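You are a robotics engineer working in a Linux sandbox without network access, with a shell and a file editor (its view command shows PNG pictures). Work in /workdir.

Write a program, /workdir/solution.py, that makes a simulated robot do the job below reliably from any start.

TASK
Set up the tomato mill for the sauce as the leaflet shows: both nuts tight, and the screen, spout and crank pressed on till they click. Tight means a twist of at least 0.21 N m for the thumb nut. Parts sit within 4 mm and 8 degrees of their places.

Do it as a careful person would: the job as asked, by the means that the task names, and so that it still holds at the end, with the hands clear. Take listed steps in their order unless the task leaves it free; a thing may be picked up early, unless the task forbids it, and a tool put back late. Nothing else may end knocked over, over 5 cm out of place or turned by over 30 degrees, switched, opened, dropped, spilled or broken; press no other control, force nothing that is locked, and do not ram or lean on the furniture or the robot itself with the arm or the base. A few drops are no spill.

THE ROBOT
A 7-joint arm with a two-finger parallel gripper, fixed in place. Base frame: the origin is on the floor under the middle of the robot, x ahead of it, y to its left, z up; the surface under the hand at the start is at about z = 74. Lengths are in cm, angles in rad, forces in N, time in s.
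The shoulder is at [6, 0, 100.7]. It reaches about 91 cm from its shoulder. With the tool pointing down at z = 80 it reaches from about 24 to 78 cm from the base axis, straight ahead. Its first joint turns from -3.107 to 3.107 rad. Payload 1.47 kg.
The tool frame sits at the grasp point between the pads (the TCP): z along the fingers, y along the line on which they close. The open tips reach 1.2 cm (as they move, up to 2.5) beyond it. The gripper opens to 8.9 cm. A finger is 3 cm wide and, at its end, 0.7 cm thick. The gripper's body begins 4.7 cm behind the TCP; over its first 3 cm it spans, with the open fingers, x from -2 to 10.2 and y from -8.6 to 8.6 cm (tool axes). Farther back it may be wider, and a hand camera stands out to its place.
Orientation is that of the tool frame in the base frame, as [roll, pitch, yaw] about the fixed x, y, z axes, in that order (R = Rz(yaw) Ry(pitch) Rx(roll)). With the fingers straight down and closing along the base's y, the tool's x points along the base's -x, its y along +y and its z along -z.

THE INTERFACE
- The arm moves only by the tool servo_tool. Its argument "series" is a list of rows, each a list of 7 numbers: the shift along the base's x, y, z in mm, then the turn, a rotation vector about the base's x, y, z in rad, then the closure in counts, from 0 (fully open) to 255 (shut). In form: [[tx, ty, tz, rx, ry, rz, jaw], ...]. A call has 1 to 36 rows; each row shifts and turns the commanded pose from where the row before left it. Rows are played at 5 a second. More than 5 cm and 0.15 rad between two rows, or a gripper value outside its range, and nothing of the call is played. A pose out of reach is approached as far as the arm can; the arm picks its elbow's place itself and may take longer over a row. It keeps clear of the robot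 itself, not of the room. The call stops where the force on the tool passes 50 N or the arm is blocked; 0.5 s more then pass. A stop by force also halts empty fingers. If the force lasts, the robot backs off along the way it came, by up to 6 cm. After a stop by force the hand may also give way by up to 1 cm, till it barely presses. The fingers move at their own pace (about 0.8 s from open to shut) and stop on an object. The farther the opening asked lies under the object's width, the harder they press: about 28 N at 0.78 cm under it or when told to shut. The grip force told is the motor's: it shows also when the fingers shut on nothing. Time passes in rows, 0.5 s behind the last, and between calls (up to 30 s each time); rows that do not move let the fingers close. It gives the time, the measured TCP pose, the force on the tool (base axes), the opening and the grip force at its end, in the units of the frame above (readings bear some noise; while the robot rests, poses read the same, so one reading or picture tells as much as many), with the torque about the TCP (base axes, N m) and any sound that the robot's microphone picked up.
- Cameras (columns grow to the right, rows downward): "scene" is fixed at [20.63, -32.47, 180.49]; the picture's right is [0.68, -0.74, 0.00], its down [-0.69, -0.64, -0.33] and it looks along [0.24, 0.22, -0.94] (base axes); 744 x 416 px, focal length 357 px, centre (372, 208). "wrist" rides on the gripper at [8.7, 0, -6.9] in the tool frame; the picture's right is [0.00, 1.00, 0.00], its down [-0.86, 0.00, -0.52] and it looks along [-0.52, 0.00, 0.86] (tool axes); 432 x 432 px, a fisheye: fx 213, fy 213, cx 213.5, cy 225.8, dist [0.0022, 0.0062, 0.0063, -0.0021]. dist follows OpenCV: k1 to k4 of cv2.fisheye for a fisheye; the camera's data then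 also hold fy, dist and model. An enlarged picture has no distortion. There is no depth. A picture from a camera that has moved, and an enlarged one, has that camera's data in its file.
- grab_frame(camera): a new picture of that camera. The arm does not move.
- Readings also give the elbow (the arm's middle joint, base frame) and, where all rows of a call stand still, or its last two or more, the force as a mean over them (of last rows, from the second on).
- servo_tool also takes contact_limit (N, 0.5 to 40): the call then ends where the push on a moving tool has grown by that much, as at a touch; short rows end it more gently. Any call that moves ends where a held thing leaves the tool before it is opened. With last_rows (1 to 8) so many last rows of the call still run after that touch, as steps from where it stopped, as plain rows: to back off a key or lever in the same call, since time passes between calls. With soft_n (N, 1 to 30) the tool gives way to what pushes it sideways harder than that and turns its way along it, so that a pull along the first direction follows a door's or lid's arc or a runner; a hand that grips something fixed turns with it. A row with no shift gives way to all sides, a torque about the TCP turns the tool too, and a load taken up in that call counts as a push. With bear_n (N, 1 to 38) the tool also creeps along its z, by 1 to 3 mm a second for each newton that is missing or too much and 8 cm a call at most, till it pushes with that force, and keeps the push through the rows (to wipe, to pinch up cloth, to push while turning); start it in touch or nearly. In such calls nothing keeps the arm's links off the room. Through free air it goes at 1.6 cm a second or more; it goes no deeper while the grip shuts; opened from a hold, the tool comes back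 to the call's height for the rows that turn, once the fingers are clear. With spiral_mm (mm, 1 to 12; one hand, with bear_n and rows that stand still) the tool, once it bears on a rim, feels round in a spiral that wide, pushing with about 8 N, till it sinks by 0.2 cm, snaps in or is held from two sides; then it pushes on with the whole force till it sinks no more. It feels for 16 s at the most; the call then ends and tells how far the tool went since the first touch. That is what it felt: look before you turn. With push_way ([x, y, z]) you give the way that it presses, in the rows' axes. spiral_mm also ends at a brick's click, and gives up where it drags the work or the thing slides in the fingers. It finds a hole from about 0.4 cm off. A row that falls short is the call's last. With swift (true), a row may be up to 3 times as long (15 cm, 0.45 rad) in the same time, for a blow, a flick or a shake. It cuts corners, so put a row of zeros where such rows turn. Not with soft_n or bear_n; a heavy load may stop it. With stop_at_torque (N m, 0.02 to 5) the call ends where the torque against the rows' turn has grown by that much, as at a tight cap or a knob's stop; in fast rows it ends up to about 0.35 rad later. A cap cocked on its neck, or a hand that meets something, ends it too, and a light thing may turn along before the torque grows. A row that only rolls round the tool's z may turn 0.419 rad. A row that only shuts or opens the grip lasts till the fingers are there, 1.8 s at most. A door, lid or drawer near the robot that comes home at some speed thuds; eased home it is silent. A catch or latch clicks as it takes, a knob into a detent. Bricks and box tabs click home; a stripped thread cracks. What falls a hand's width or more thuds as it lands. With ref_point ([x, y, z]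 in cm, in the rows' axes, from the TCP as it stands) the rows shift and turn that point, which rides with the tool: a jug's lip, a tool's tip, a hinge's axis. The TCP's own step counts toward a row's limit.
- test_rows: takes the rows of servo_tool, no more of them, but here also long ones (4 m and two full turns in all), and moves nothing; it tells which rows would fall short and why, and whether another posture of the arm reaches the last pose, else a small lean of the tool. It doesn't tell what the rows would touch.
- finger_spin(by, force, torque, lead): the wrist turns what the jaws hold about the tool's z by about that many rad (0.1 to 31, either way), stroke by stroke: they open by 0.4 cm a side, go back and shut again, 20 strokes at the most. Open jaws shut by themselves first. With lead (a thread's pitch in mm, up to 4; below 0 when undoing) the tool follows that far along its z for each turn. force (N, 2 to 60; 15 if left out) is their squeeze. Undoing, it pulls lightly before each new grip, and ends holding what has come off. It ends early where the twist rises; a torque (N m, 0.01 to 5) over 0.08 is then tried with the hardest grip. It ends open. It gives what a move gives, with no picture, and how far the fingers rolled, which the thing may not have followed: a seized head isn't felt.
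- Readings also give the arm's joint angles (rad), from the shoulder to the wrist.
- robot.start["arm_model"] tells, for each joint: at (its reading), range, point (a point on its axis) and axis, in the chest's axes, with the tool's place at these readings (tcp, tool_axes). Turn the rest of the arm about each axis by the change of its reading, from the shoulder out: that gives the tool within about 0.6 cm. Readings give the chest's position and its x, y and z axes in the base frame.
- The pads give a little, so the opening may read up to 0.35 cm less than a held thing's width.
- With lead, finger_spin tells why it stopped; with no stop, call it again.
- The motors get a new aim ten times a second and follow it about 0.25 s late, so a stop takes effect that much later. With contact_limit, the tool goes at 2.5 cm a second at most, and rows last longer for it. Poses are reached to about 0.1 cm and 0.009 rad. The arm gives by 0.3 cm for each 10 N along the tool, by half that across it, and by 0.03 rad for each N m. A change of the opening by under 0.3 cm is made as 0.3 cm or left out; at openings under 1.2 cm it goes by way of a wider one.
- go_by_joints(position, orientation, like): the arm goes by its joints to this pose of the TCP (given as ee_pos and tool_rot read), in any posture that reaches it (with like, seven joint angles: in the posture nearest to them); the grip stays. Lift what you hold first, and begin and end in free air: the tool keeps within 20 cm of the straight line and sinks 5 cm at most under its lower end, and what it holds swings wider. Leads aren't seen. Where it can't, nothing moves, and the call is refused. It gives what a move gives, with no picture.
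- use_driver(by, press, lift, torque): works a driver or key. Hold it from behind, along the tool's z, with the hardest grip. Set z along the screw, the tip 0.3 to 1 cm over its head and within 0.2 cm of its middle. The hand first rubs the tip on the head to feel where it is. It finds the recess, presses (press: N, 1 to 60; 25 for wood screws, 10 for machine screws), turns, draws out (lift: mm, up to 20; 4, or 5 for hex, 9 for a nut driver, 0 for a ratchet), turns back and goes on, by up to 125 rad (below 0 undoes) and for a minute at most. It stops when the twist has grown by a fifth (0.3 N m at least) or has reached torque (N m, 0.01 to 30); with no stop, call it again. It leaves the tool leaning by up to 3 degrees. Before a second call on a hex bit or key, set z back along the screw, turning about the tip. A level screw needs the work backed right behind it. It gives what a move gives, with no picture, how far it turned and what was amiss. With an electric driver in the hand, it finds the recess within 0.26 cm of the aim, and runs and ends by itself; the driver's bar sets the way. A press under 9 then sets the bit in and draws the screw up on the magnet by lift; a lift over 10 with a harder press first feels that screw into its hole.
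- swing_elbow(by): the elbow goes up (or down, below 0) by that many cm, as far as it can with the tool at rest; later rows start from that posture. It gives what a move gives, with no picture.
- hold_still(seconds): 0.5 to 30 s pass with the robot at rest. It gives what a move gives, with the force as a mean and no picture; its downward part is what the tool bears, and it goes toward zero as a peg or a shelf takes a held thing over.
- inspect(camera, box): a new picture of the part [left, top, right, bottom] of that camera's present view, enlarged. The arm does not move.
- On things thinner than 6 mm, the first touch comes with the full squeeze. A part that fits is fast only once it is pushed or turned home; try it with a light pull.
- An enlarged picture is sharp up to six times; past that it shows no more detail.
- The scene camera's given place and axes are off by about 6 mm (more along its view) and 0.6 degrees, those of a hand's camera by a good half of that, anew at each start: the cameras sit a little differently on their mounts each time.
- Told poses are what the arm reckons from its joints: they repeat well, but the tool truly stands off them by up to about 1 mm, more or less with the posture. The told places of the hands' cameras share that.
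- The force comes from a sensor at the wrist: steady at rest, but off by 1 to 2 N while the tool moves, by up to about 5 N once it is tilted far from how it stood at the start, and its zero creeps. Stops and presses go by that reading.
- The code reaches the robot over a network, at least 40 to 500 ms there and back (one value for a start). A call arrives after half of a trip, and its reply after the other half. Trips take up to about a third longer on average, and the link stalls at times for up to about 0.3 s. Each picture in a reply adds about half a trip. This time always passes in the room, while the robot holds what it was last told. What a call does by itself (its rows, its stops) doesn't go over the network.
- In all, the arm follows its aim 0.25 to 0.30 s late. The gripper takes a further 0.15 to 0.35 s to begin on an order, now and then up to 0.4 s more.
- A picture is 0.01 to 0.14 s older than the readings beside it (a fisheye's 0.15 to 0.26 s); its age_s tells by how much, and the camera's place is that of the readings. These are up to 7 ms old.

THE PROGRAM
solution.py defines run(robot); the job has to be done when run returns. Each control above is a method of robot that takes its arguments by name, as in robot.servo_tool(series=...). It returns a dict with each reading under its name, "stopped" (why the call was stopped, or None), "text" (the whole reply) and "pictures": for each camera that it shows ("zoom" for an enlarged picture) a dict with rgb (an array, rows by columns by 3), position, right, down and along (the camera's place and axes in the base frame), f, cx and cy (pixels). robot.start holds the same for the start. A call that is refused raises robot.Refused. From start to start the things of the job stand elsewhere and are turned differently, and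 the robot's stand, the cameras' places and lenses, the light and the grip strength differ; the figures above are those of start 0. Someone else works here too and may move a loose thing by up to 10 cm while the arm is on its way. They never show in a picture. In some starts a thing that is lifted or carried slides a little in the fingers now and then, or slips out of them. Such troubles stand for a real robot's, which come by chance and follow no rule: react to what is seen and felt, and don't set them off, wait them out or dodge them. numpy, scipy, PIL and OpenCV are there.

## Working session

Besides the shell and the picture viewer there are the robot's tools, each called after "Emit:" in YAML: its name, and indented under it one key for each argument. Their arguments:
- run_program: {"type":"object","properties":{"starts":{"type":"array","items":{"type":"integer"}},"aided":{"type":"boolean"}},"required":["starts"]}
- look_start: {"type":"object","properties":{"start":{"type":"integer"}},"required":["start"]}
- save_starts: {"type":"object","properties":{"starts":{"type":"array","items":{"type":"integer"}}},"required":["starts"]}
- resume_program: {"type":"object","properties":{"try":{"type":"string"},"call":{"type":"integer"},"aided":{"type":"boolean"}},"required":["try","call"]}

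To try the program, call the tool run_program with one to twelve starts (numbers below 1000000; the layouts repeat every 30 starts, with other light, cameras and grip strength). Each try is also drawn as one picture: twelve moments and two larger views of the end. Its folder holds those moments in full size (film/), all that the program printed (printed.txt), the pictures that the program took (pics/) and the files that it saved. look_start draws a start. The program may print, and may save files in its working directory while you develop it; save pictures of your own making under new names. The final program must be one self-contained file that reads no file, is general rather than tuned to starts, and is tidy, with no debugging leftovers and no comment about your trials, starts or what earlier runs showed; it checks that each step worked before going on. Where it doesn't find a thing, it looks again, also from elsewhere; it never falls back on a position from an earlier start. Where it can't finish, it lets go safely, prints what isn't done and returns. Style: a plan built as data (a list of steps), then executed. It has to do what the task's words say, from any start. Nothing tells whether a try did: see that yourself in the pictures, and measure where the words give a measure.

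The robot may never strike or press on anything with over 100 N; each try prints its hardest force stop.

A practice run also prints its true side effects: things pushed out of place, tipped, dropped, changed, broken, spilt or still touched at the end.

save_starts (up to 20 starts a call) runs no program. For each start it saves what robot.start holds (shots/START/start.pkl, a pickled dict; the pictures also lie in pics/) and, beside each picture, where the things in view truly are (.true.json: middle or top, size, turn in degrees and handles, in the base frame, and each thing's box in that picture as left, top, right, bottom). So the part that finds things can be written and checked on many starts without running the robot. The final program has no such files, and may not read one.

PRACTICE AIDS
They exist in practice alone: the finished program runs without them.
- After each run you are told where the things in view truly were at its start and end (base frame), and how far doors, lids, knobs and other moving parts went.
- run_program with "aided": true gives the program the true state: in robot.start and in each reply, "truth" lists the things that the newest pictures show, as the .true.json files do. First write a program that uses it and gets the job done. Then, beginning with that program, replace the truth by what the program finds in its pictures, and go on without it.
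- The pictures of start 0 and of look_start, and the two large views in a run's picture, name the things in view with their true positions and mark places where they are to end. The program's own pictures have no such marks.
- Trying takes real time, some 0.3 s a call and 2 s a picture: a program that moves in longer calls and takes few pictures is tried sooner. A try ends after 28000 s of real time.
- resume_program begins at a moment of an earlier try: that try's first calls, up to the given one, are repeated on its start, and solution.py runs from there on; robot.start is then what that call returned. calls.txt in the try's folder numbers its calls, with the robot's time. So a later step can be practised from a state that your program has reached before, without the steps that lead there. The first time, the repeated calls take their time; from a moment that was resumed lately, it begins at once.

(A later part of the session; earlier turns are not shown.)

```bash
cd /workdir/dev; cat src/5_bench.py src/6_survey.py src/7_grip.py
```

```text
# ---------------------------------------------------------------- the bench

DOWN = np.diag([1.0, -1.0, -1.0])
OVER_LOOSE_THINGS = TABLE + 13
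LONGEST_SWING = np.array([1.2] * 6 + [3.0])
DETOURS = [(-2, 0), (-4, 0), (-7, 0), (0, 5), (0, -5), (3, 0), (-4, 9), (-4, -9), (-10, 0), (6, 0), (2, 12), (2, -12), (-14, 0)]


def kind_of(name):
    return name.split()[-1]


class Bench:
    """Knows where the things are and takes the hand about among them."""

    def __init__(self, robot):
        self.arm = Arm(robot)
        self.camera = Camera(self.arm)
        self.poses, self.mill, self.moved = {}, {"base"}, set()
        self.held, self.in_hand, self.held_width, self.ground = None, None, 0.0, None

    @property
    def holding(self):
        return bool(self.held) and self.arm.width > 0.5 * self.held_width

    def holder_of(self, name):
        """The holder on which the part still lies, or None."""
        return next((holder for holder, parts in CRADLED.items() if name in parts and name not in self.moved), None)

    @property
    def loose(self):
        """The parts that stand on the bare table."""
        return [name for name in self.poses if name not in (*self.mill, *CRADLED, "leaflet", self.held) and not self.holder_of(name)]

    def group(self, name):
        """The thing with all that still lies on it, as (kind, pose in the group)."""
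        return [(kind_of(name), np.eye(4)), *(item for item in CRADLED.get(name, {}).items() if item[0] not in self.moved)]

    def bodies(self, without=()):
        return [(kind_of(name), pose) for name, pose in self.poses.items() if name not in without]

    def cloud(self, without=()):
        return np.vstack([np.empty((0, 3))] + [carry(pose, SKINS[kind]) for kind, pose in self.bodies(without)])

    def match(self, name, guesses, pictures, slack, reaches):
        """The best fit of the thing from any of the guesses; `slack` is in level axes with the thing's heading.
        The worm may have rolled any way."""
        rolls = np.arange(6) * np.pi / 3 if name == "worm" else [0]
        return max((fit(self.group(name), pose @ frame(axes=turn(EX * roll)), pictures, np.add(slack, (0, 0, 0, len(rolls) > 1, 0, 0)),
                        upright(*pose[:3, 3], heading(pose)), reaches, self.bodies([name]))
                    for pose, roll in product(guesses, rolls)), key=share_of)

    def hides(self, point, tool):
        """Whether the mill hides the point from the camera with the tool in that pose."""
        eye = (tool @ self.camera.mount)[:3, 3]
        backs = ((SHAPES[kind_of(name)], inverse(self.poses[name])) for name in self.mill if name != "base")
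        return any(shape.hides(carry(back, [point]), carry(back, eye), 0.3)[0] for shape, back in backs)

    def azimuth(self, point):
        out = point - self.arm.chain.shoulder
        return np.arctan2(out[1], out[0])

    def load(self):
        """Points on the fingertips and on what they hold, in the tool frame."""
        tips = np.array([(0, 0, tip_reach(self.arm.width))])
        return np.vstack([tips, carry(self.in_hand, SKINS[kind_of(self.held)][::5])]) if self.held else tips

    def open_up(self, least, tools=()):
        """Opens the fingers, for a freer view, as far as there is room here and in those poses."""
        cloud, widths = self.cloud(), [width for width in (WIDEST, 7.0, 5.0) if width > least]
        self.arm.jaws(next((width for width in widths if min(hand_room(tool, width, cloud) for tool in (self.arm.tool, *tools)) > 1.2), least))

    def raised(self, tool, level):
        """Poses over this one with all of the load above the level, the plainest first."""
        sideways, leaning = turn(EZ * self.azimuth(tool[:3, 3])), bool(tool[2, 2] > -0.98)
        for righting in (0.0, 0.6)[:1 + leaning]:
            pose = frame(tool[:3, 3], turn(righting * cross(tool[:3, 2], -EZ)) @ tool[:3, :3])
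            rise = max(0.0, level - carry(pose, self.load())[:, 2].min())
            slant = rise * tool[:3, 2] * (1, 1, 0) / min(tool[2, 2], -0.7)
            for shift in [np.zeros(3)] + [slant] * leaning + [sideways @ (x, y, 0) for x, y in DETOURS]:
                yield shifted(pose, shift + rise * EZ)

    def route(self, goal, posture):
        """Postures that lead to the goal, over raised waypoints where the direct way is not clear."""
        arm, cloud, load = self.arm, self.cloud([self.held]), self.load()
        tree = cKDTree(cloud)

        def room(tool):
            return min(hand_room(tool, arm.width, cloud), tree.query(carry(tool, load), distance_upper_bound=3)[0].min())

        ends, end_rooms = np.array([arm.tool[:3, 3], goal[:3, 3]]), np.array([room(arm.tool), room(goal)])

        def clear(first, last, care):
            for joints in np.linspace(first, last, int(abs(last - first).max() / 0.06) + 4)[1:-1]:
                tool = arm.chain.forward(joints)[0]
                off = tool[:3, 3] - ends
                floor = OVER_LOOSE_THINGS - 4 + 2 * care - 2 * max(0.0, 8 - np.hypot(*off.T[:2]).min())
                wanted = min(2.0, *(0.8 * end_rooms + 0.15 * np.linalg.norm(off, axis=1)))
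                if carry(tool, load)[:, 2].min() < floor or room(tool) < min(wanted, care * wanted):
                    return False
            return True

        def way_out(tool, joints, level, care):
            if carry(tool, load)[:, 2].min() > level - 0.3:
                return joints
            others = (arm.chain.solve(pose, joints) for pose in self.raised(tool, level))
            return next((other for other in others
                         if other is not None and abs(other[6] - joints[6]) < 1.5 and clear(joints, other, care)), None)

        for care, level in product((1.0, 0.4), (0, *(OVER_LOOSE_THINGS + np.arange(1, 32, 5)))):
            first, last = way_out(arm.tool, arm.joints, level, care), way_out(goal, posture, level, care)
            if first is not None and last is not None and clear(first, last, care):
                DBGROUTE.append((care, level))  #DBG
                return [first, last, posture]
        raise Trouble("there is no clear way for the hand")

    def travel(self, goal, posture):
        arm = self.arm
        route = [arm.joints, *self.route(goal, posture)]
        stops = [joints for first, last in zip(route, route[1:]) if last is not first
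                 for joints in np.linspace(first, last, int((abs(last - first) / LONGEST_SWING).max()) + 2)[1:]]
        for joints in stops:
            if not arm.swing(goal if joints is stops[-1] else arm.chain.forward(joints)[0], joints):
                raise Trouble(f"the arm was stopped on its way: {arm.reply['stopped']}")

    def vantage(self, point, distance, yaw, tilt=0.0):
        """The tool pose from which the camera, on the side `yaw` of the hand, looks at the point.
        With a tilt of 0 the tool is upright, with 0.54 the camera looks straight down."""
        axes = turn(EZ * yaw) @ turn(EY * -tilt) @ DOWN
        mount = self.camera.mount
        return frame(point - axes @ (mount[:3, 3] + distance * mount[:3, 2]), axes)

    def visit(self, tools):
        """Goes to the first of the poses that is in reach and in free air; tells whether there was one."""
        cloud = self.cloud([self.held])
        for tool in tools:
            postures = self.arm.chain.follow([tool])
            if postures and hand_room(tool, self.arm.width, cloud) > 2.5:
                self.travel(tool, postures[0])
                self.arm.rest()
                return True
        return False
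# ---------------------------------------------------------------- finding the things

LEVEL, ANYHOW = (1, 1, 0.05, 0, 0, 0.1), (1, 1, 0.5, 0.08, 0.08, 0.15)


def calibrate(bench, pose):
    """Fits the base and the camera's mounting together to pictures from all round."""
    pictures = []
    for side, x, distance, tilt in ((-2.6, 0, 22, 0), (-1.6, 20, 32, 0.45), (-0.9, -2, 30, -0.1), (0, 0, 22, 0), (0.7, 18, 28, 0),
                                    (1.5, -2, 32, 0.45), (2.5, 0, 22, 0)):
        point = carry(pose, (x, 0, 3))
        if bench.visit(bench.vantage(point, distance + more, bench.azimuth(point) + side, tilt) for more in (0, 4, -4)):
            pictures.append(bench.camera.zoom(carry(pose, SKINS["base"])))
    match = fit(bench.group("base"), pose, pictures, (1, 1, 0.02, 0.001, 0.001, 0.05), reaches=np.geomspace(1.2, 0.08, 10),
                camera_slack=(0.4, 0.4, 0.6, 0.008, 0.008, 0.008))
    if len(pictures) < 5 or match.share < 0.5:
        return False
    bench.camera.mount = bench.camera.mount @ match.fix
    bench.poses.update(base=match.pose, leaflet=match.pose @ LEAFLET)
    return True


def find_base(bench):
    shoulder = bench.arm.chain.shoulder

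    def in_reach(places):
        return abs(np.linalg.norm(places[..., :2] - shoulder[:2], axis=-1) - 55) < 25

    for azimuth in (None, 0.3, -0.5, 1.1, -1.3, 1.9):
        if azimuth is not None:
            point = np.r_[shoulder[:2], TABLE] + 42 * turn(EZ * azimuth) @ EX
            bench.visit([bench.vantage(point, 48, azimuth, 0.54)])
        for score, pose in seek(LOOKS["base"][0], bench.group("base"), shoulder, 90, in_reach, [bench.camera.wide()], most=2):
            middle = carry(pose, (9, 0, 3))
            views = (bench.vantage(middle, 42, bench.azimuth(middle) + side, 0.3) for side in (-1.5, 1.5, 0))
            if score < 0.15 or not bench.visit(views):
                continue
            match = fit(bench.group("base"), pose, [bench.camera.zoom(carry(pose, SKINS["base"]), 3.0)],
                        (2, 2, 0.3, 0.005, 0.005, 0.1), reaches=(2.0, 1.5, 1.0, 0.7, 0.5, 0.3, 0.2))
            if match.share > 0.45:
                bench.poses.update(base=match.pose, leaflet=match.pose @ LEAFLET)
                if calibrate(bench, upright(*match.pose[:2, 3], TABLE, heading(match.pose))):
                    return
    raise Trouble("the mill's base was not found")


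def free_ground(bench, level):
    """Tells which places lie on the work area and are not taken by a known thing that reaches over the level."""
    cloud = bench.cloud()
    taken, back = cKDTree(cloud[cloud[:, 2] > level, :2]), inverse(bench.poses["base"])

    def allowed(places):
        x, y, _ = np.moveaxis(carry(back, places), -1, 0)
        free = (abs(x - 4) < 60) & (abs(y) < 34)
        free[free] = taken.query(places[free][:, :2], distance_upper_bound=1.0)[0] > 0.9
        return free
    return allowed


def overview(bench, points, sides, distance=44):
    """Wide pictures straight down on the points."""
    return [bench.camera.wide() for point in points
            if bench.visit(bench.vantage(point, distance, bench.azimuth(point) + side, 0.5) for side in sides)]


def middle_of(name, pose):
    return carry(pose, SKINS[kind_of(name)].mean(0))


def confirm(bench, name, guesses):
    """Takes a close look at a place where the thing may be in one of those poses; records it if it is.
    One that has moved may lie anyhow, and is looked at from two sides."""
    members, moved = bench.group(name), name in bench.moved
    points = np.vstack([carry(pose @ place, SKINS[kind][::3]) for pose in guesses for kind, place in members])
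    middle, pictures = points.mean(0), []
    for side in (1.2, -1.2, 0):
        views = (bench.vantage(middle, distance, bench.azimuth(middle) + side, tilt) for distance, tilt in product((32, 38), (0.25, 0.55)))
        if len(pictures) <= moved and bench.visit(views):
            pictures.append(bench.camera.zoom(points, 2.0))
    match = bench.match(name, guesses, pictures, ANYHOW if moved else LEVEL, (0.9, 0.6, 0.4, 0.25, 0.15))
    if match.share > 0.45:
        bench.poses.update({name: match.pose, **{part: match.pose @ place for part, place in members[1:]}})
    return match.share > 0.45


def search(bench, name, centre, radius, pictures):
    """Follows up the places where the pictures may show the thing; tells whether it was found.
    One that has moved may have toppled, or have landed on something low."""
    moved = name in bench.moved
    allowed = free_ground(bench, TABLE + 1.8 if moved else 0)
    leads = [lead for look in LOOKS[kind_of(name)][:None if moved else 1]
             for lead in seek(look, bench.group(name), centre, radius, allowed, pictures)]
    poses = [pose for score, pose in sorted(leads, key=lambda lead: -lead[0]) if score > 0.12]
    while poses:
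        near = [apart(middle_of(name, pose), middle_of(name, poses[0])) < 3 for pose in poses]
        guesses = list(compress(poses, near))
        guesses += [spun(poses[0], np.pi)] * (name == "housing")
        if confirm(bench, name, [shifted(pose, rise * EZ) for rise in (0, 1.3, 2.6)[:None if moved else 1] for pose in guesses]):
            return True
        poses = list(compress(poses, np.logical_not(near)))
    return False


def survey(bench, names):
    """Finds the named things anywhere on the work area, from other sides if need be."""
    base = bench.poses["base"]
    for sides, stations in (((0, 0.5, -0.5), ((-30, -8), (3, -8), (36, -8))),
                            ((1.6, -1.6), ((-36, 5), (-14, -14), (20, -14), (42, 0))),
                            ((-1.6, 1.6), ((-42, -10), (-22, 10), (3, -16), (8, 12), (36, 8)))):
        pictures = overview(bench, carry(base, [(x, y, 0) for x, y in stations]), sides)
        names = [name for name in names if not (pictures and search(bench, name, carry(base, (4, 0, 0)), 68, pictures))]
        if not names:
            return
    raise Trouble("not found: " + ", ".join(names), names[0])


def look_again(bench, name, place=None, others=()):
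    """Finds a thing that may have moved: where it was or in the other poses, then round the place, then anywhere."""
    holder, last = bench.holder_of(name), bench.poses.get(name)
    if holder:
        look_again(bench, holder)
        if last is None or apart(last[:3, 3], bench.poses[name][:3, 3]) > 0.6:
            return
    bench.moved.add(name)
    for member in (name, *(part for part, _ in bench.group(name)[1:])):
        bench.poses.pop(member, None)
    if last is not None:
        place = middle_of(name, last) if place is None else place
        for guesses in (others, [last]):
            if any(apart(middle_of(name, pose), place) < 10 for pose in guesses) and confirm(bench, name, guesses):
                return
        pictures = overview(bench, [np.r_[place[:2], TABLE]], (0, 0.8, -0.8), 36)
        if pictures and search(bench, name, place, 14, pictures):
            return
    survey(bench, [name])
# ---------------------------------------------------------------- choosing grips

@dataclass(eq=False)
class Grip:
    """The tool's pose in the part's frame, the width held, the opening to come with, and how much it is shunned."""
    tool: np.ndarray
    width: float
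    opening: float
    cost: float


def grips(point, width, depths, spare=1.6, pitches=(0,), rolls=(0,), yaw=0.0, cost=0.0, back_cost=0.0):
    """Grips from above that close along the part's y, with the tips `depth` past the point.
    The camera is on the side of +x, or, at `back_cost`, on the other."""
    found = []
    for depth, pitch, roll, back in product(depths, pitches, rolls, (0, 1)):
        axes = turn(EZ * yaw) @ turn(EX * roll) @ turn(EY * pitch) @ DOWN @ turn(EZ * np.pi * back)
        found.append(Grip(frame(np.add(point, (depth - tip_reach(width)) * axes[:, 2]), axes), width, min(width + spare, WIDEST),
                          cost + back * back_cost + 2 * abs(depth - depths[0]) + 3 * abs(pitch)))
    return found


LEANS = (0, 0.2, -0.2, 0.4, -0.4)
# The steeply slanted grips serve to set a toppled part right.
GRIPS = {
    "bowl": grips((0, 4.21, 4.96), 0.58, (2.0,), 2.4, LEANS[:3]),
    "cup": grips((0, 0, 4.96), 5.6, (2.2,), 1.8, LEANS[:3]) + grips((0, 2.4, 4.96), 0.8, (2.0,), 1.6, cost=2)
    + grips((0, 0, 3.5), 5.6, (1.0,), 1.8, (0.65, 0.8, 0.95)),
    "housing": grips(ORIGIN, 5.8, (0.9,), 1.8, LEANS[:3], (0, 0.15, -0.15)),
    "nut": grips((0, 0, 2), 2.6, (1.4, 1.1), 1.8, LEANS) + grips((0, 0, 1.3), 2.6, (0.1,), 1.8, (0.8, 0.9)),
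    "worm": [grip for x, pitches in ((3.9, LEANS[:3]), (4.4, (-0.2, -0.3, -0.4)), (5.0, (-0.3, -0.4)))
             for grip in grips((x, 0, 0), 4.66, (0.9, 0.6), 1.4, pitches, back_cost=2)],
    "screen": grips((1.6, 0, 0), 6.8, (1.0, 0.7), 1.6, LEANS[:3], back_cost=2),
    "spout": [grip for x in (2.1, 2.6) for grip in grips((x, 0, 0), 3.6, (0.7, 0.45, 0.2), 1.4, LEANS, back_cost=2)]
    + grips((2.1, 0, 0), 3.6, (0.6,), 1.4, (0.8, -0.8)),
    "bush": grips((-0.8, 0, 0), 2.2, (0.42,), 1.4, yaw=np.pi, back_cost=2)
    + grips((-0.45, 0, -1.2), 2.2, (0.0,), 1.4, (-0.8,)) + grips((-0.72, 0, -0.26), 2.2, (0.0,), 1.4, (-0.5,)),
    "crank": [grip for lean, down, depths in ((1.05, 3.5, (0.7, 0.1)), (0.92, 3.8, (0.7, 0.0)), (0.79, 4.15, (0.7, -0.1)),
                                              (1.56, 3.8, (0.5,)), (1.8, 3.8, (0.3,)))
              for grip in grips((-1.58, 0, -down), 0.44, depths, 1.2, (-lean,), yaw=np.pi / 2, cost=-3 * lean)],
    "hopper": grips((0, 5.72, 7.4), 0.56, (1.6,), 1.8, (*LEANS[:3], 0.45, -0.45)),
    "pusher": grips((0, 0, 10.8), 2.38, (2.8,), 2.0, LEANS[:3]) + grips((0, 0, 8.5), 2.38, (0.3,), 2.0, (0.85, 1.0)),
}
SPINS = {"bowl": EZ, "cup": EZ, "nut": EZ, "hopper": EZ, "pusher": EZ, "worm": EX, "screen": EX, "spout": EX, "bush": EX}


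@dataclass
class Stance:
    """A tool pose at work, the poses that lead to it, the first of them first, and the postures for those."""
    path: list
    postures: list
    cost: float


def lean_of(tool):
    return np.arccos(np.clip(-tool[2, 2], -1, 1))


def backed(tool, distance):
    return shifted(tool, -distance * tool[:3, 2])


def rolled(tool, angle):
    return tool @ upright(0, 0, 0, angle)


def spins_of(kind, pose, under):
    """The poses that serve as well as this one; a lying part keeps its side `under` roughly down."""
    if kind not in SPINS:
        return [pose]
    axis, down = SPINS[kind], -pose[2, :3]
    if abs(axis @ down) > 0.5:
        angles = np.arange(24) * np.pi / 12
    else:
        angles = np.arctan2(axis @ cross(under, down), cross(axis, under) @ cross(axis, down)) + np.arange(-6, 7) * 0.1
    return [pose @ frame(axes=turn(axis * angle)) for angle in angles]


def best_stance(bench, paths, width, cloud, most=np.inf, drawback=lambda path: 0.0):
    """Of the tool paths, the one with the best mix of upright hand, room and easy posture."""
    best = Stance([], [], most)
    for cost, path in sorted(((4 * lean_of(path[-1]) ** 2 + drawback(path), path) for path in paths), key=lambda item: item[0]):
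        if cost >= best.cost or lean_of(path[-1]) > 1.1:
            break
        near = cloud[np.linalg.norm(cloud - path[-1][:3, 3], axis=1) < 32]
        room = min(hand_room(tool, width, near, 2.0) for tool in path[::-1])
        cost += 0.5 / max(room, 0.01) - 0.25
        postures = room > 0.08 and cost < best.cost and bench.arm.chain.follow([path[0], path[-1]])
        if postures:
            joints = postures[-1]
            cost += 0.5 * abs(joints[2]) + 0.05 * joints[6] ** 2 + 2 * max(0.0, 0.9 - joints[3])
            if cost < best.cost:
                best = Stance(path, postures, cost)
    return best if best.path else None


def approach(tool):
    """The way down to a grip, from where the part is seen well."""
    rise = (OVER_LOOSE_THINGS + 2 - tool[2, 3]) / max(-tool[2, 2], 0.75)
    return [backed(tool, distance) for distance in (rise if rise > 7 else 4.5, 4.0, 1.5, 0.0)]
```

```bash
cd /workdir/dev; sed -n 1,330p src/8_work.py
```

```text
# ---------------------------------------------------------------- the work

STROKE, NUT_OPENING, TIGHT = 0.92, 3.55, 0.31
HARDEST_PUSH, PUSH_IN_GRIP, BRAKE = 42.0, 18.0, 16.0


@dataclass(eq=False)
class Step:
    """Puts a part at `seat` in its parent's frame, along `way`, from `run` cm off; at `sight` cm it is aimed afresh.
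    The fingers take it on till `stop` cm from the seat and must get it `within` so many, then press with `push`.
    What is left to do then is for `finish`. A part that `locks` has to click or get tight."""
    part: str
    parent: str
    seat: tuple
    way: np.ndarray
    run: float
    sight: float
    stop: float = -0.4
    within: float = 0.25
    push: float = 0.0
    finish: object = None
    locks: bool = False


class Handler:
    """Picks a step's part up, measures it and lays it down.
    `drift` is how the mill is seen to stand off its place from the present stance."""

    def __init__(self, bench, step):
        self.bench, self.arm, self.camera, self.step = bench, bench.arm, bench.camera, step
        self.name, self.kind = step.part, kind_of(step.part)
        self.drift, self.stances = np.eye(4), {}

    def fail(self, words):
        raise Trouble(words.format(self.name), self.name)

    @property
    def seat(self):
        return self.drift @ self.bench.poses[self.step.parent] @ frame(self.step.seat)

    @property
    def way(self):
        return self.seat[:3, :3] @ self.step.way

    @property
    def part(self):
        return self.arm.tool @ self.bench.in_hand if self.bench.held == self.name else self.drift @ self.bench.poses[self.name]

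    @property
    def left(self):
        """How far the part still is from its seat, along the way."""
        return (self.seat[:3, 3] - self.part[:3, 3]) @ self.way

    @property
    def astray(self):
        """How far the part is off the line that leads to its seat."""
        return np.linalg.norm(cross(self.seat[:3, 3] - self.part[:3, 3], self.way))

    @property
    def at_mill(self):
        return self.step.parent in self.bench.mill and self.astray < 2 and -1 < self.left < self.step.run

    def points(self, kind, pose):
        return carry(pose, SKINS[kind][::3])

    def lined_up(self, pose, target):
        """The target pose, spun about the part's own axis so as to be nearest to `pose`."""
        if self.kind not in SPINS:
            return target
        have, want = pose[:3, :3] @ SPINS[self.kind], target[:3, :3] @ SPINS[self.kind]
        return frame(target[:3, 3], turn(unit(cross(have, want) + 1e-12) * np.arccos(np.clip(have @ want, -1, 1))) @ pose[:3, :3])

    def tools_for(self, pose, in_hand):
        """The tool poses that hold the part in that pose or in one as good."""
        return [spin @ inverse(in_hand) for spin in spins_of(self.kind, pose, in_hand[2, :3])]

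    def placing(self, in_hand, width, cloud):
        """The best stance for seating the part as it lies in the hand."""
        step, bench = self.step, self.bench
        paths = [[shifted(tool, -self.way * distance) for distance in (step.run, step.sight, max(step.stop, 0))]
                 for tool in self.tools_for(self.seat, in_hand)]
        mark = self.seat[:3, 3] - self.way
        return best_stance(bench, paths, width + 0.8, cloud,
                           drawback=lambda path: 2.0 * (self.kind == "nut" and bench.hides(mark, path[1])))

    def seating(self, grip):
        """The best stance for seating the part in that grip, with the loose parts left aside."""
        if grip not in self.stances:
            self.stances[grip] = self.placing(inverse(grip.tool), grip.width, self.bench.cloud([self.name, *self.bench.loose]))
        return self.stances[grip]

    def lays(self, in_hand, width, look):
        """Whether the part, held so, can be laid on the bare table in that way."""
        return any(lean_of(tool) < 1.05 and hand_room(tool, width, np.empty((0, 3))) > 0.08
                   for tool in self.tools_for(shifted(look.rest, TABLE * EZ), in_hand))

    def choose(self, pose, to_seat=True):
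        """The best grip for picking the part up from that pose and seating it, or else laying it down the usual way,
        with the stance for picking."""
        best, least = None, np.inf
        cloud = np.vstack([self.bench.cloud([self.name]), carry(pose, SKINS[self.kind])])
        for grip in sorted(GRIPS[self.kind], key=lambda grip: grip.cost):
            paths = map(approach, self.tools_for(pose, inverse(grip.tool)))
            pick = best_stance(self.bench, paths, grip.opening, cloud, least - grip.cost)
            if pick and (self.seating(grip) if to_seat else self.lays(inverse(grip.tool), grip.opening, LOOKS[self.kind][0])):
                cost = grip.cost + pick.cost + (self.seating(grip).cost if to_seat else 0.0)
                if cost < least:
                    best, least = (grip, pick), cost
        return best

    def blocks(self, grip, name, pose, room=1.2):
        """Whether the hand or the part, on their way to the seat, would come near that other thing in that pose."""
        points, path = self.points(kind_of(name), pose), self.seating(grip).path
        tree = cKDTree(points)
        return any(hand_room(tool, grip.opening, points) < room
                   or tree.query(self.points(self.kind, tool @ inverse(grip.tool)))[0].min() < room
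                   for tool in (*path, shifted(path[0], 4 * EZ), backed(path[-1], 4)))

    def pick(self):
        """Takes the part in a grip for seating it. What is in the way is set aside; a part that cannot be reached
        in such a grip is first laid down where it can."""
        bench = self.bench
        for _ in range(4):
            choice = self.choose(bench.poses[self.name])
            if not choice:
                self.move(self.choose)
                continue
            blockers = [name for name in bench.loose if name != self.name and self.blocks(choice[0], name, bench.poses[name])]
            if not blockers:
                return self.take(*choice)
            Handler(bench, STEPS[blockers[0]]).move(lambda pose: not self.blocks(choice[0], blockers[0], pose, 3.0))
        self.fail("the way for the {} cannot be cleared")

    def spot(self):
        """Measures the part where it lies."""
        bench, pose = self.bench, self.bench.poses[self.name]
        match = bench.match(self.name, [pose], [self.camera.zoom(self.points(self.kind, pose), 1.2)],
                            (0.5, 0.5, 0.04, 0.01, 0.01, 0.04), (0.6, 0.35, 0.2, 0.1, 0.06))
        if match.share < 0.4:
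            self.fail("the {} is not where it was")
        bench.poses[self.name] = match.pose

    def take(self, grip, stance):
        bench, arm = self.bench, self.arm
        bench.open_up(grip.opening, stance.path[:2])
        bench.travel(stance.path[0], stance.postures[0])
        arm.rest()
        tool = stance.path[-1]
        for stand_off in (4.5, 0.0):
            self.spot()
            tool = self.lined_up(tool @ inverse(grip.tool), bench.poses[self.name]) @ grip.tool
            if not stand_off:
                arm.jaws(grip.opening)
            if not arm.line(backed(tool, stand_off), 0.5, contact_limit=5) and np.linalg.norm((arm.tool - tool)[:3, 3]) > 0.3:
                self.fail("the hand met something on its way to the {}")
        arm.jaws(0)
        if abs(arm.width - grip.width) > 0.5:
            self.fail("the {} is not between the fingers")
        out = (self.left - self.step.run) * self.way if self.name in bench.mill else 6 * unit(EZ - tool[:3, 2])
        bench.held, bench.held_width, bench.in_hand = self.name, grip.width, inverse(arm.tool) @ bench.poses[self.name]
        bench.moved.add(self.name)
        bench.mill.discard(self.name)
        if not arm.line(shifted(tool, out), 0.5, contact_limit=15) and bench.holding:
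            arm.line(tool, 0.5)
            bench.held = None
            self.fail("the {} is caught")
        self.feel()

    def feel(self):
        if not self.bench.holding:
            self.fail("the {} has slipped out of the fingers")

    def measure_held(self):
        """Finds the part in the fingers, where it may have slid down or swung. Tells how far that has taken it
        off its line, which is without end if it is not seen."""
        bench, tool, before = self.bench, self.arm.tool, self.points(self.kind, self.part)
        self.feel()
        picture, screens = self.camera.zoom(before, 1.0), bench.bodies([self.name])
        pads = tool @ frame((0, 0, 1.2), turn(EY * np.arctan2(-tool[2, 0], -tool[2, 2])))
        small = self.kind in ("nut", "bush")

        def match(pose):
            return fit(bench.group(self.name), pose, [picture], (0.05 if small else 0.2, 0.1, 0.2, 0.01, 0.02 if small else 0.06, 0.01),
                       pads, (0.4, 0.25, 0.15, 0.08, 0.06), screens)

        best = match(self.part)
        for aside in ((0,), (-0.6, 0.6)):
            if best.share < (0.45 if any(aside) else 0.66):
                moves = product(aside, np.arange(4) * 0.45, (0,) if small else (0, 0.12, -0.12))
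                guesses = (pads @ frame((x, 0, z), turn(EY * swing)) @ inverse(pads) @ self.part for x, z, swing in moves)
                best = max(best, match(max(map(match, guesses), key=share_of).pose), key=share_of)
        if best.share < 0.4:
            return np.inf
        bench.in_hand = inverse(tool) @ best.pose
        return np.linalg.norm(np.cross(self.points(self.kind, self.part) - before, self.way), axis=1).max()

    def move(self, suits):
        self.take(*self.choose(self.bench.poses[self.name], to_seat=False) or self.fail("no grip on the {} is in reach"))
        self.lay_down(suits)

    def free_places(self, suits):
        """Poses on the bare table that suit, the nearest first, each with the stance for laying the held part there."""
        bench, arm = self.bench, self.arm
        cloud = bench.cloud([self.name])
        tree, shoulder = cKDTree(cloud[:, :2]), arm.chain.shoulder
        places = sorted(patch(shoulder, 68, 4.0), key=lambda place: apart(place, self.part[:3, 3]) + 2 * abs(apart(place, shoulder) - 48))
        looks = [look for look in LOOKS[self.kind] if self.lays(bench.in_hand, arm.width + 1, look)]
        for look, place in product(looks, places):
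            for yaw in np.arange(12 if look.yaws > 1 else 1) * np.pi / 6:
                pose = upright(*place[:2], TABLE, yaw) @ look.rest
                outline = self.points(self.kind, pose)[::4, :2]
                if bench.ground.find_simplex(outline).min() < 0 or tree.query(outline, distance_upper_bound=4)[0].min() < 3:
                    continue
                stance = best_stance(bench, map(approach, self.tools_for(pose, bench.in_hand)), arm.width + 1, cloud, 6.0)
                if stance and suits(pose):
                    yield pose, stance
                    break

    def lay_down(self, suits):
        bench, arm = self.bench, self.arm
        for pose, stance in islice(self.free_places(suits), 0, 9, 3):
            bench.travel(stance.path[0], stance.postures[0])
            arm.rest()
            self.measure_held()
            tool = self.lined_up(self.part, pose) @ inverse(bench.in_hand)
            arm.line(shifted(tool, 3 * EZ), 0.5, contact_limit=4) and arm.line(shifted(tool, -0.4 * EZ), 0.2, contact_limit=3)
            self.feel()
            if self.part[2, 3] - pose[2, 3] < 1.2:
                bench.poses[self.name], bench.held = self.lined_up(self.part, frame((*self.part[:2, 3], pose[2, 3]), pose[:3, :3])), None
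                log('PARKED', self.name, pose_str(pose))  #DBG
                return self.open_and_withdraw()
            arm.line(stance.path[0])
        self.fail("there is no free place for the {}")

    def open_and_withdraw(self):
        self.arm.jaws(self.arm.width + 1.0)
        self.withdraw()

    def withdraw(self):
        arm = self.arm
        arm.line(backed(arm.aim, 4.0), 1.0)
        if arm.chain.solve(backed(arm.aim, 4.0), arm.joints) is not None:
            arm.line(backed(arm.aim, 4.0))

    def back_out(self):
        """Takes the held part off the mill, if it has got there."""
        if self.at_mill:
            self.arm.line(shifted(self.arm.aim, (self.left - self.step.run) * self.way), 0.5, contact_limit=25)

    def recover(self):
        """Frees the hand after a trouble and finds out where the part is now."""
        bench = self.bench
        if bench.holding:
            self.back_out()
            return self.lay_down(lambda pose: self.choose(pose, self.step.parent in bench.mill))
        place = middle_of(self.name, self.part) if bench.held else None
        bench.held = None
        self.open_and_withdraw()
        bench.open_up(self.arm.width)
        self.find(place)

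    def find(self, place=None):
        bench = self.bench
        line = [shifted(self.seat, -distance * self.way) for distance in np.arange(0, self.step.run, 1.2)]
        bench.mill.discard(self.name)
        look_again(bench, self.name, place, line if self.step.parent in bench.mill else ())
        if self.at_mill:
            bench.mill.add(self.name)


class Fitter(Handler):
    """Carries out one step."""

    def __init__(self, bench, step):
        super().__init__(bench, step)
        self.idle, self.clicks, self.tight = np.zeros(3), bench.arm.clicks, False

    @property
    def push(self):
        return (self.idle - self.arm.force) @ self.way

    @property
    def locked(self):
        return self.tight or self.arm.clicks > self.clicks

    @property
    def done(self):
        return (max(abs(self.left), self.astray) < 0.3 and angle_between(self.part, self.lined_up(self.part, self.seat)) < 0.13
                and (self.locked or not self.step.locks))

    def attempt(self):
        """Does what is still to do. A part that does not go home is taken off for a fresh start."""
        if self.name not in self.bench.mill:
            self.pick()
            self.bring()
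            self.enter()
            self.press(self.step.push)
            self.release()
            self.open_and_withdraw()
            self.check()
        if not self.done and self.step.finish and self.astray < 0.8:
            self.step.finish(self)
            self.check()
        if not self.done:
            if not self.locked:
                self.take_off()
            self.fail("the {} did not go home")

    def review(self):
        """Looks once more whether the part is still in its place."""
        bench, middle = self.bench, middle_of(self.name, self.seat)
        if bench.visit(bench.vantage(middle, distance, bench.azimuth(middle) + side, -0.1)
                       for distance, side in product((28, 34), (2.4, -2.4, 1.2, -1.2))):
            self.check()
            self.attempt()

    def aim_at(self, distance):
        """The tool pose that holds the part that far from its seat."""
        return shifted(self.lined_up(self.part, self.seat), -distance * self.way) @ inverse(self.bench.in_hand)

    def measure_mill(self):
        """Takes a picture of the seat's surroundings and finds the drift in it."""
        bench = self.bench
        names = [name for name in sorted(bench.mill) if name != self.name and (name != "base" or self.step.parent == "base")]
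        members = [(kind_of(name), bench.poses[name]) for name in names]
        points = np.vstack([self.points(*member) for member in members])
        picture = self.camera.zoom(points[np.linalg.norm(points - self.seat[:3, 3], axis=1) < 10])
        match = fit(members, self.drift, [picture], (0.08, 0.08, 0.05, 0.002, 0.002, 0.003), frame(self.seat[:3, 3]),
                    (0.25, 0.15, 0.08, 0.06), [*bench.bodies([self.name, *names]), (self.kind, self.part)])
        if match.share > 0.35:
```

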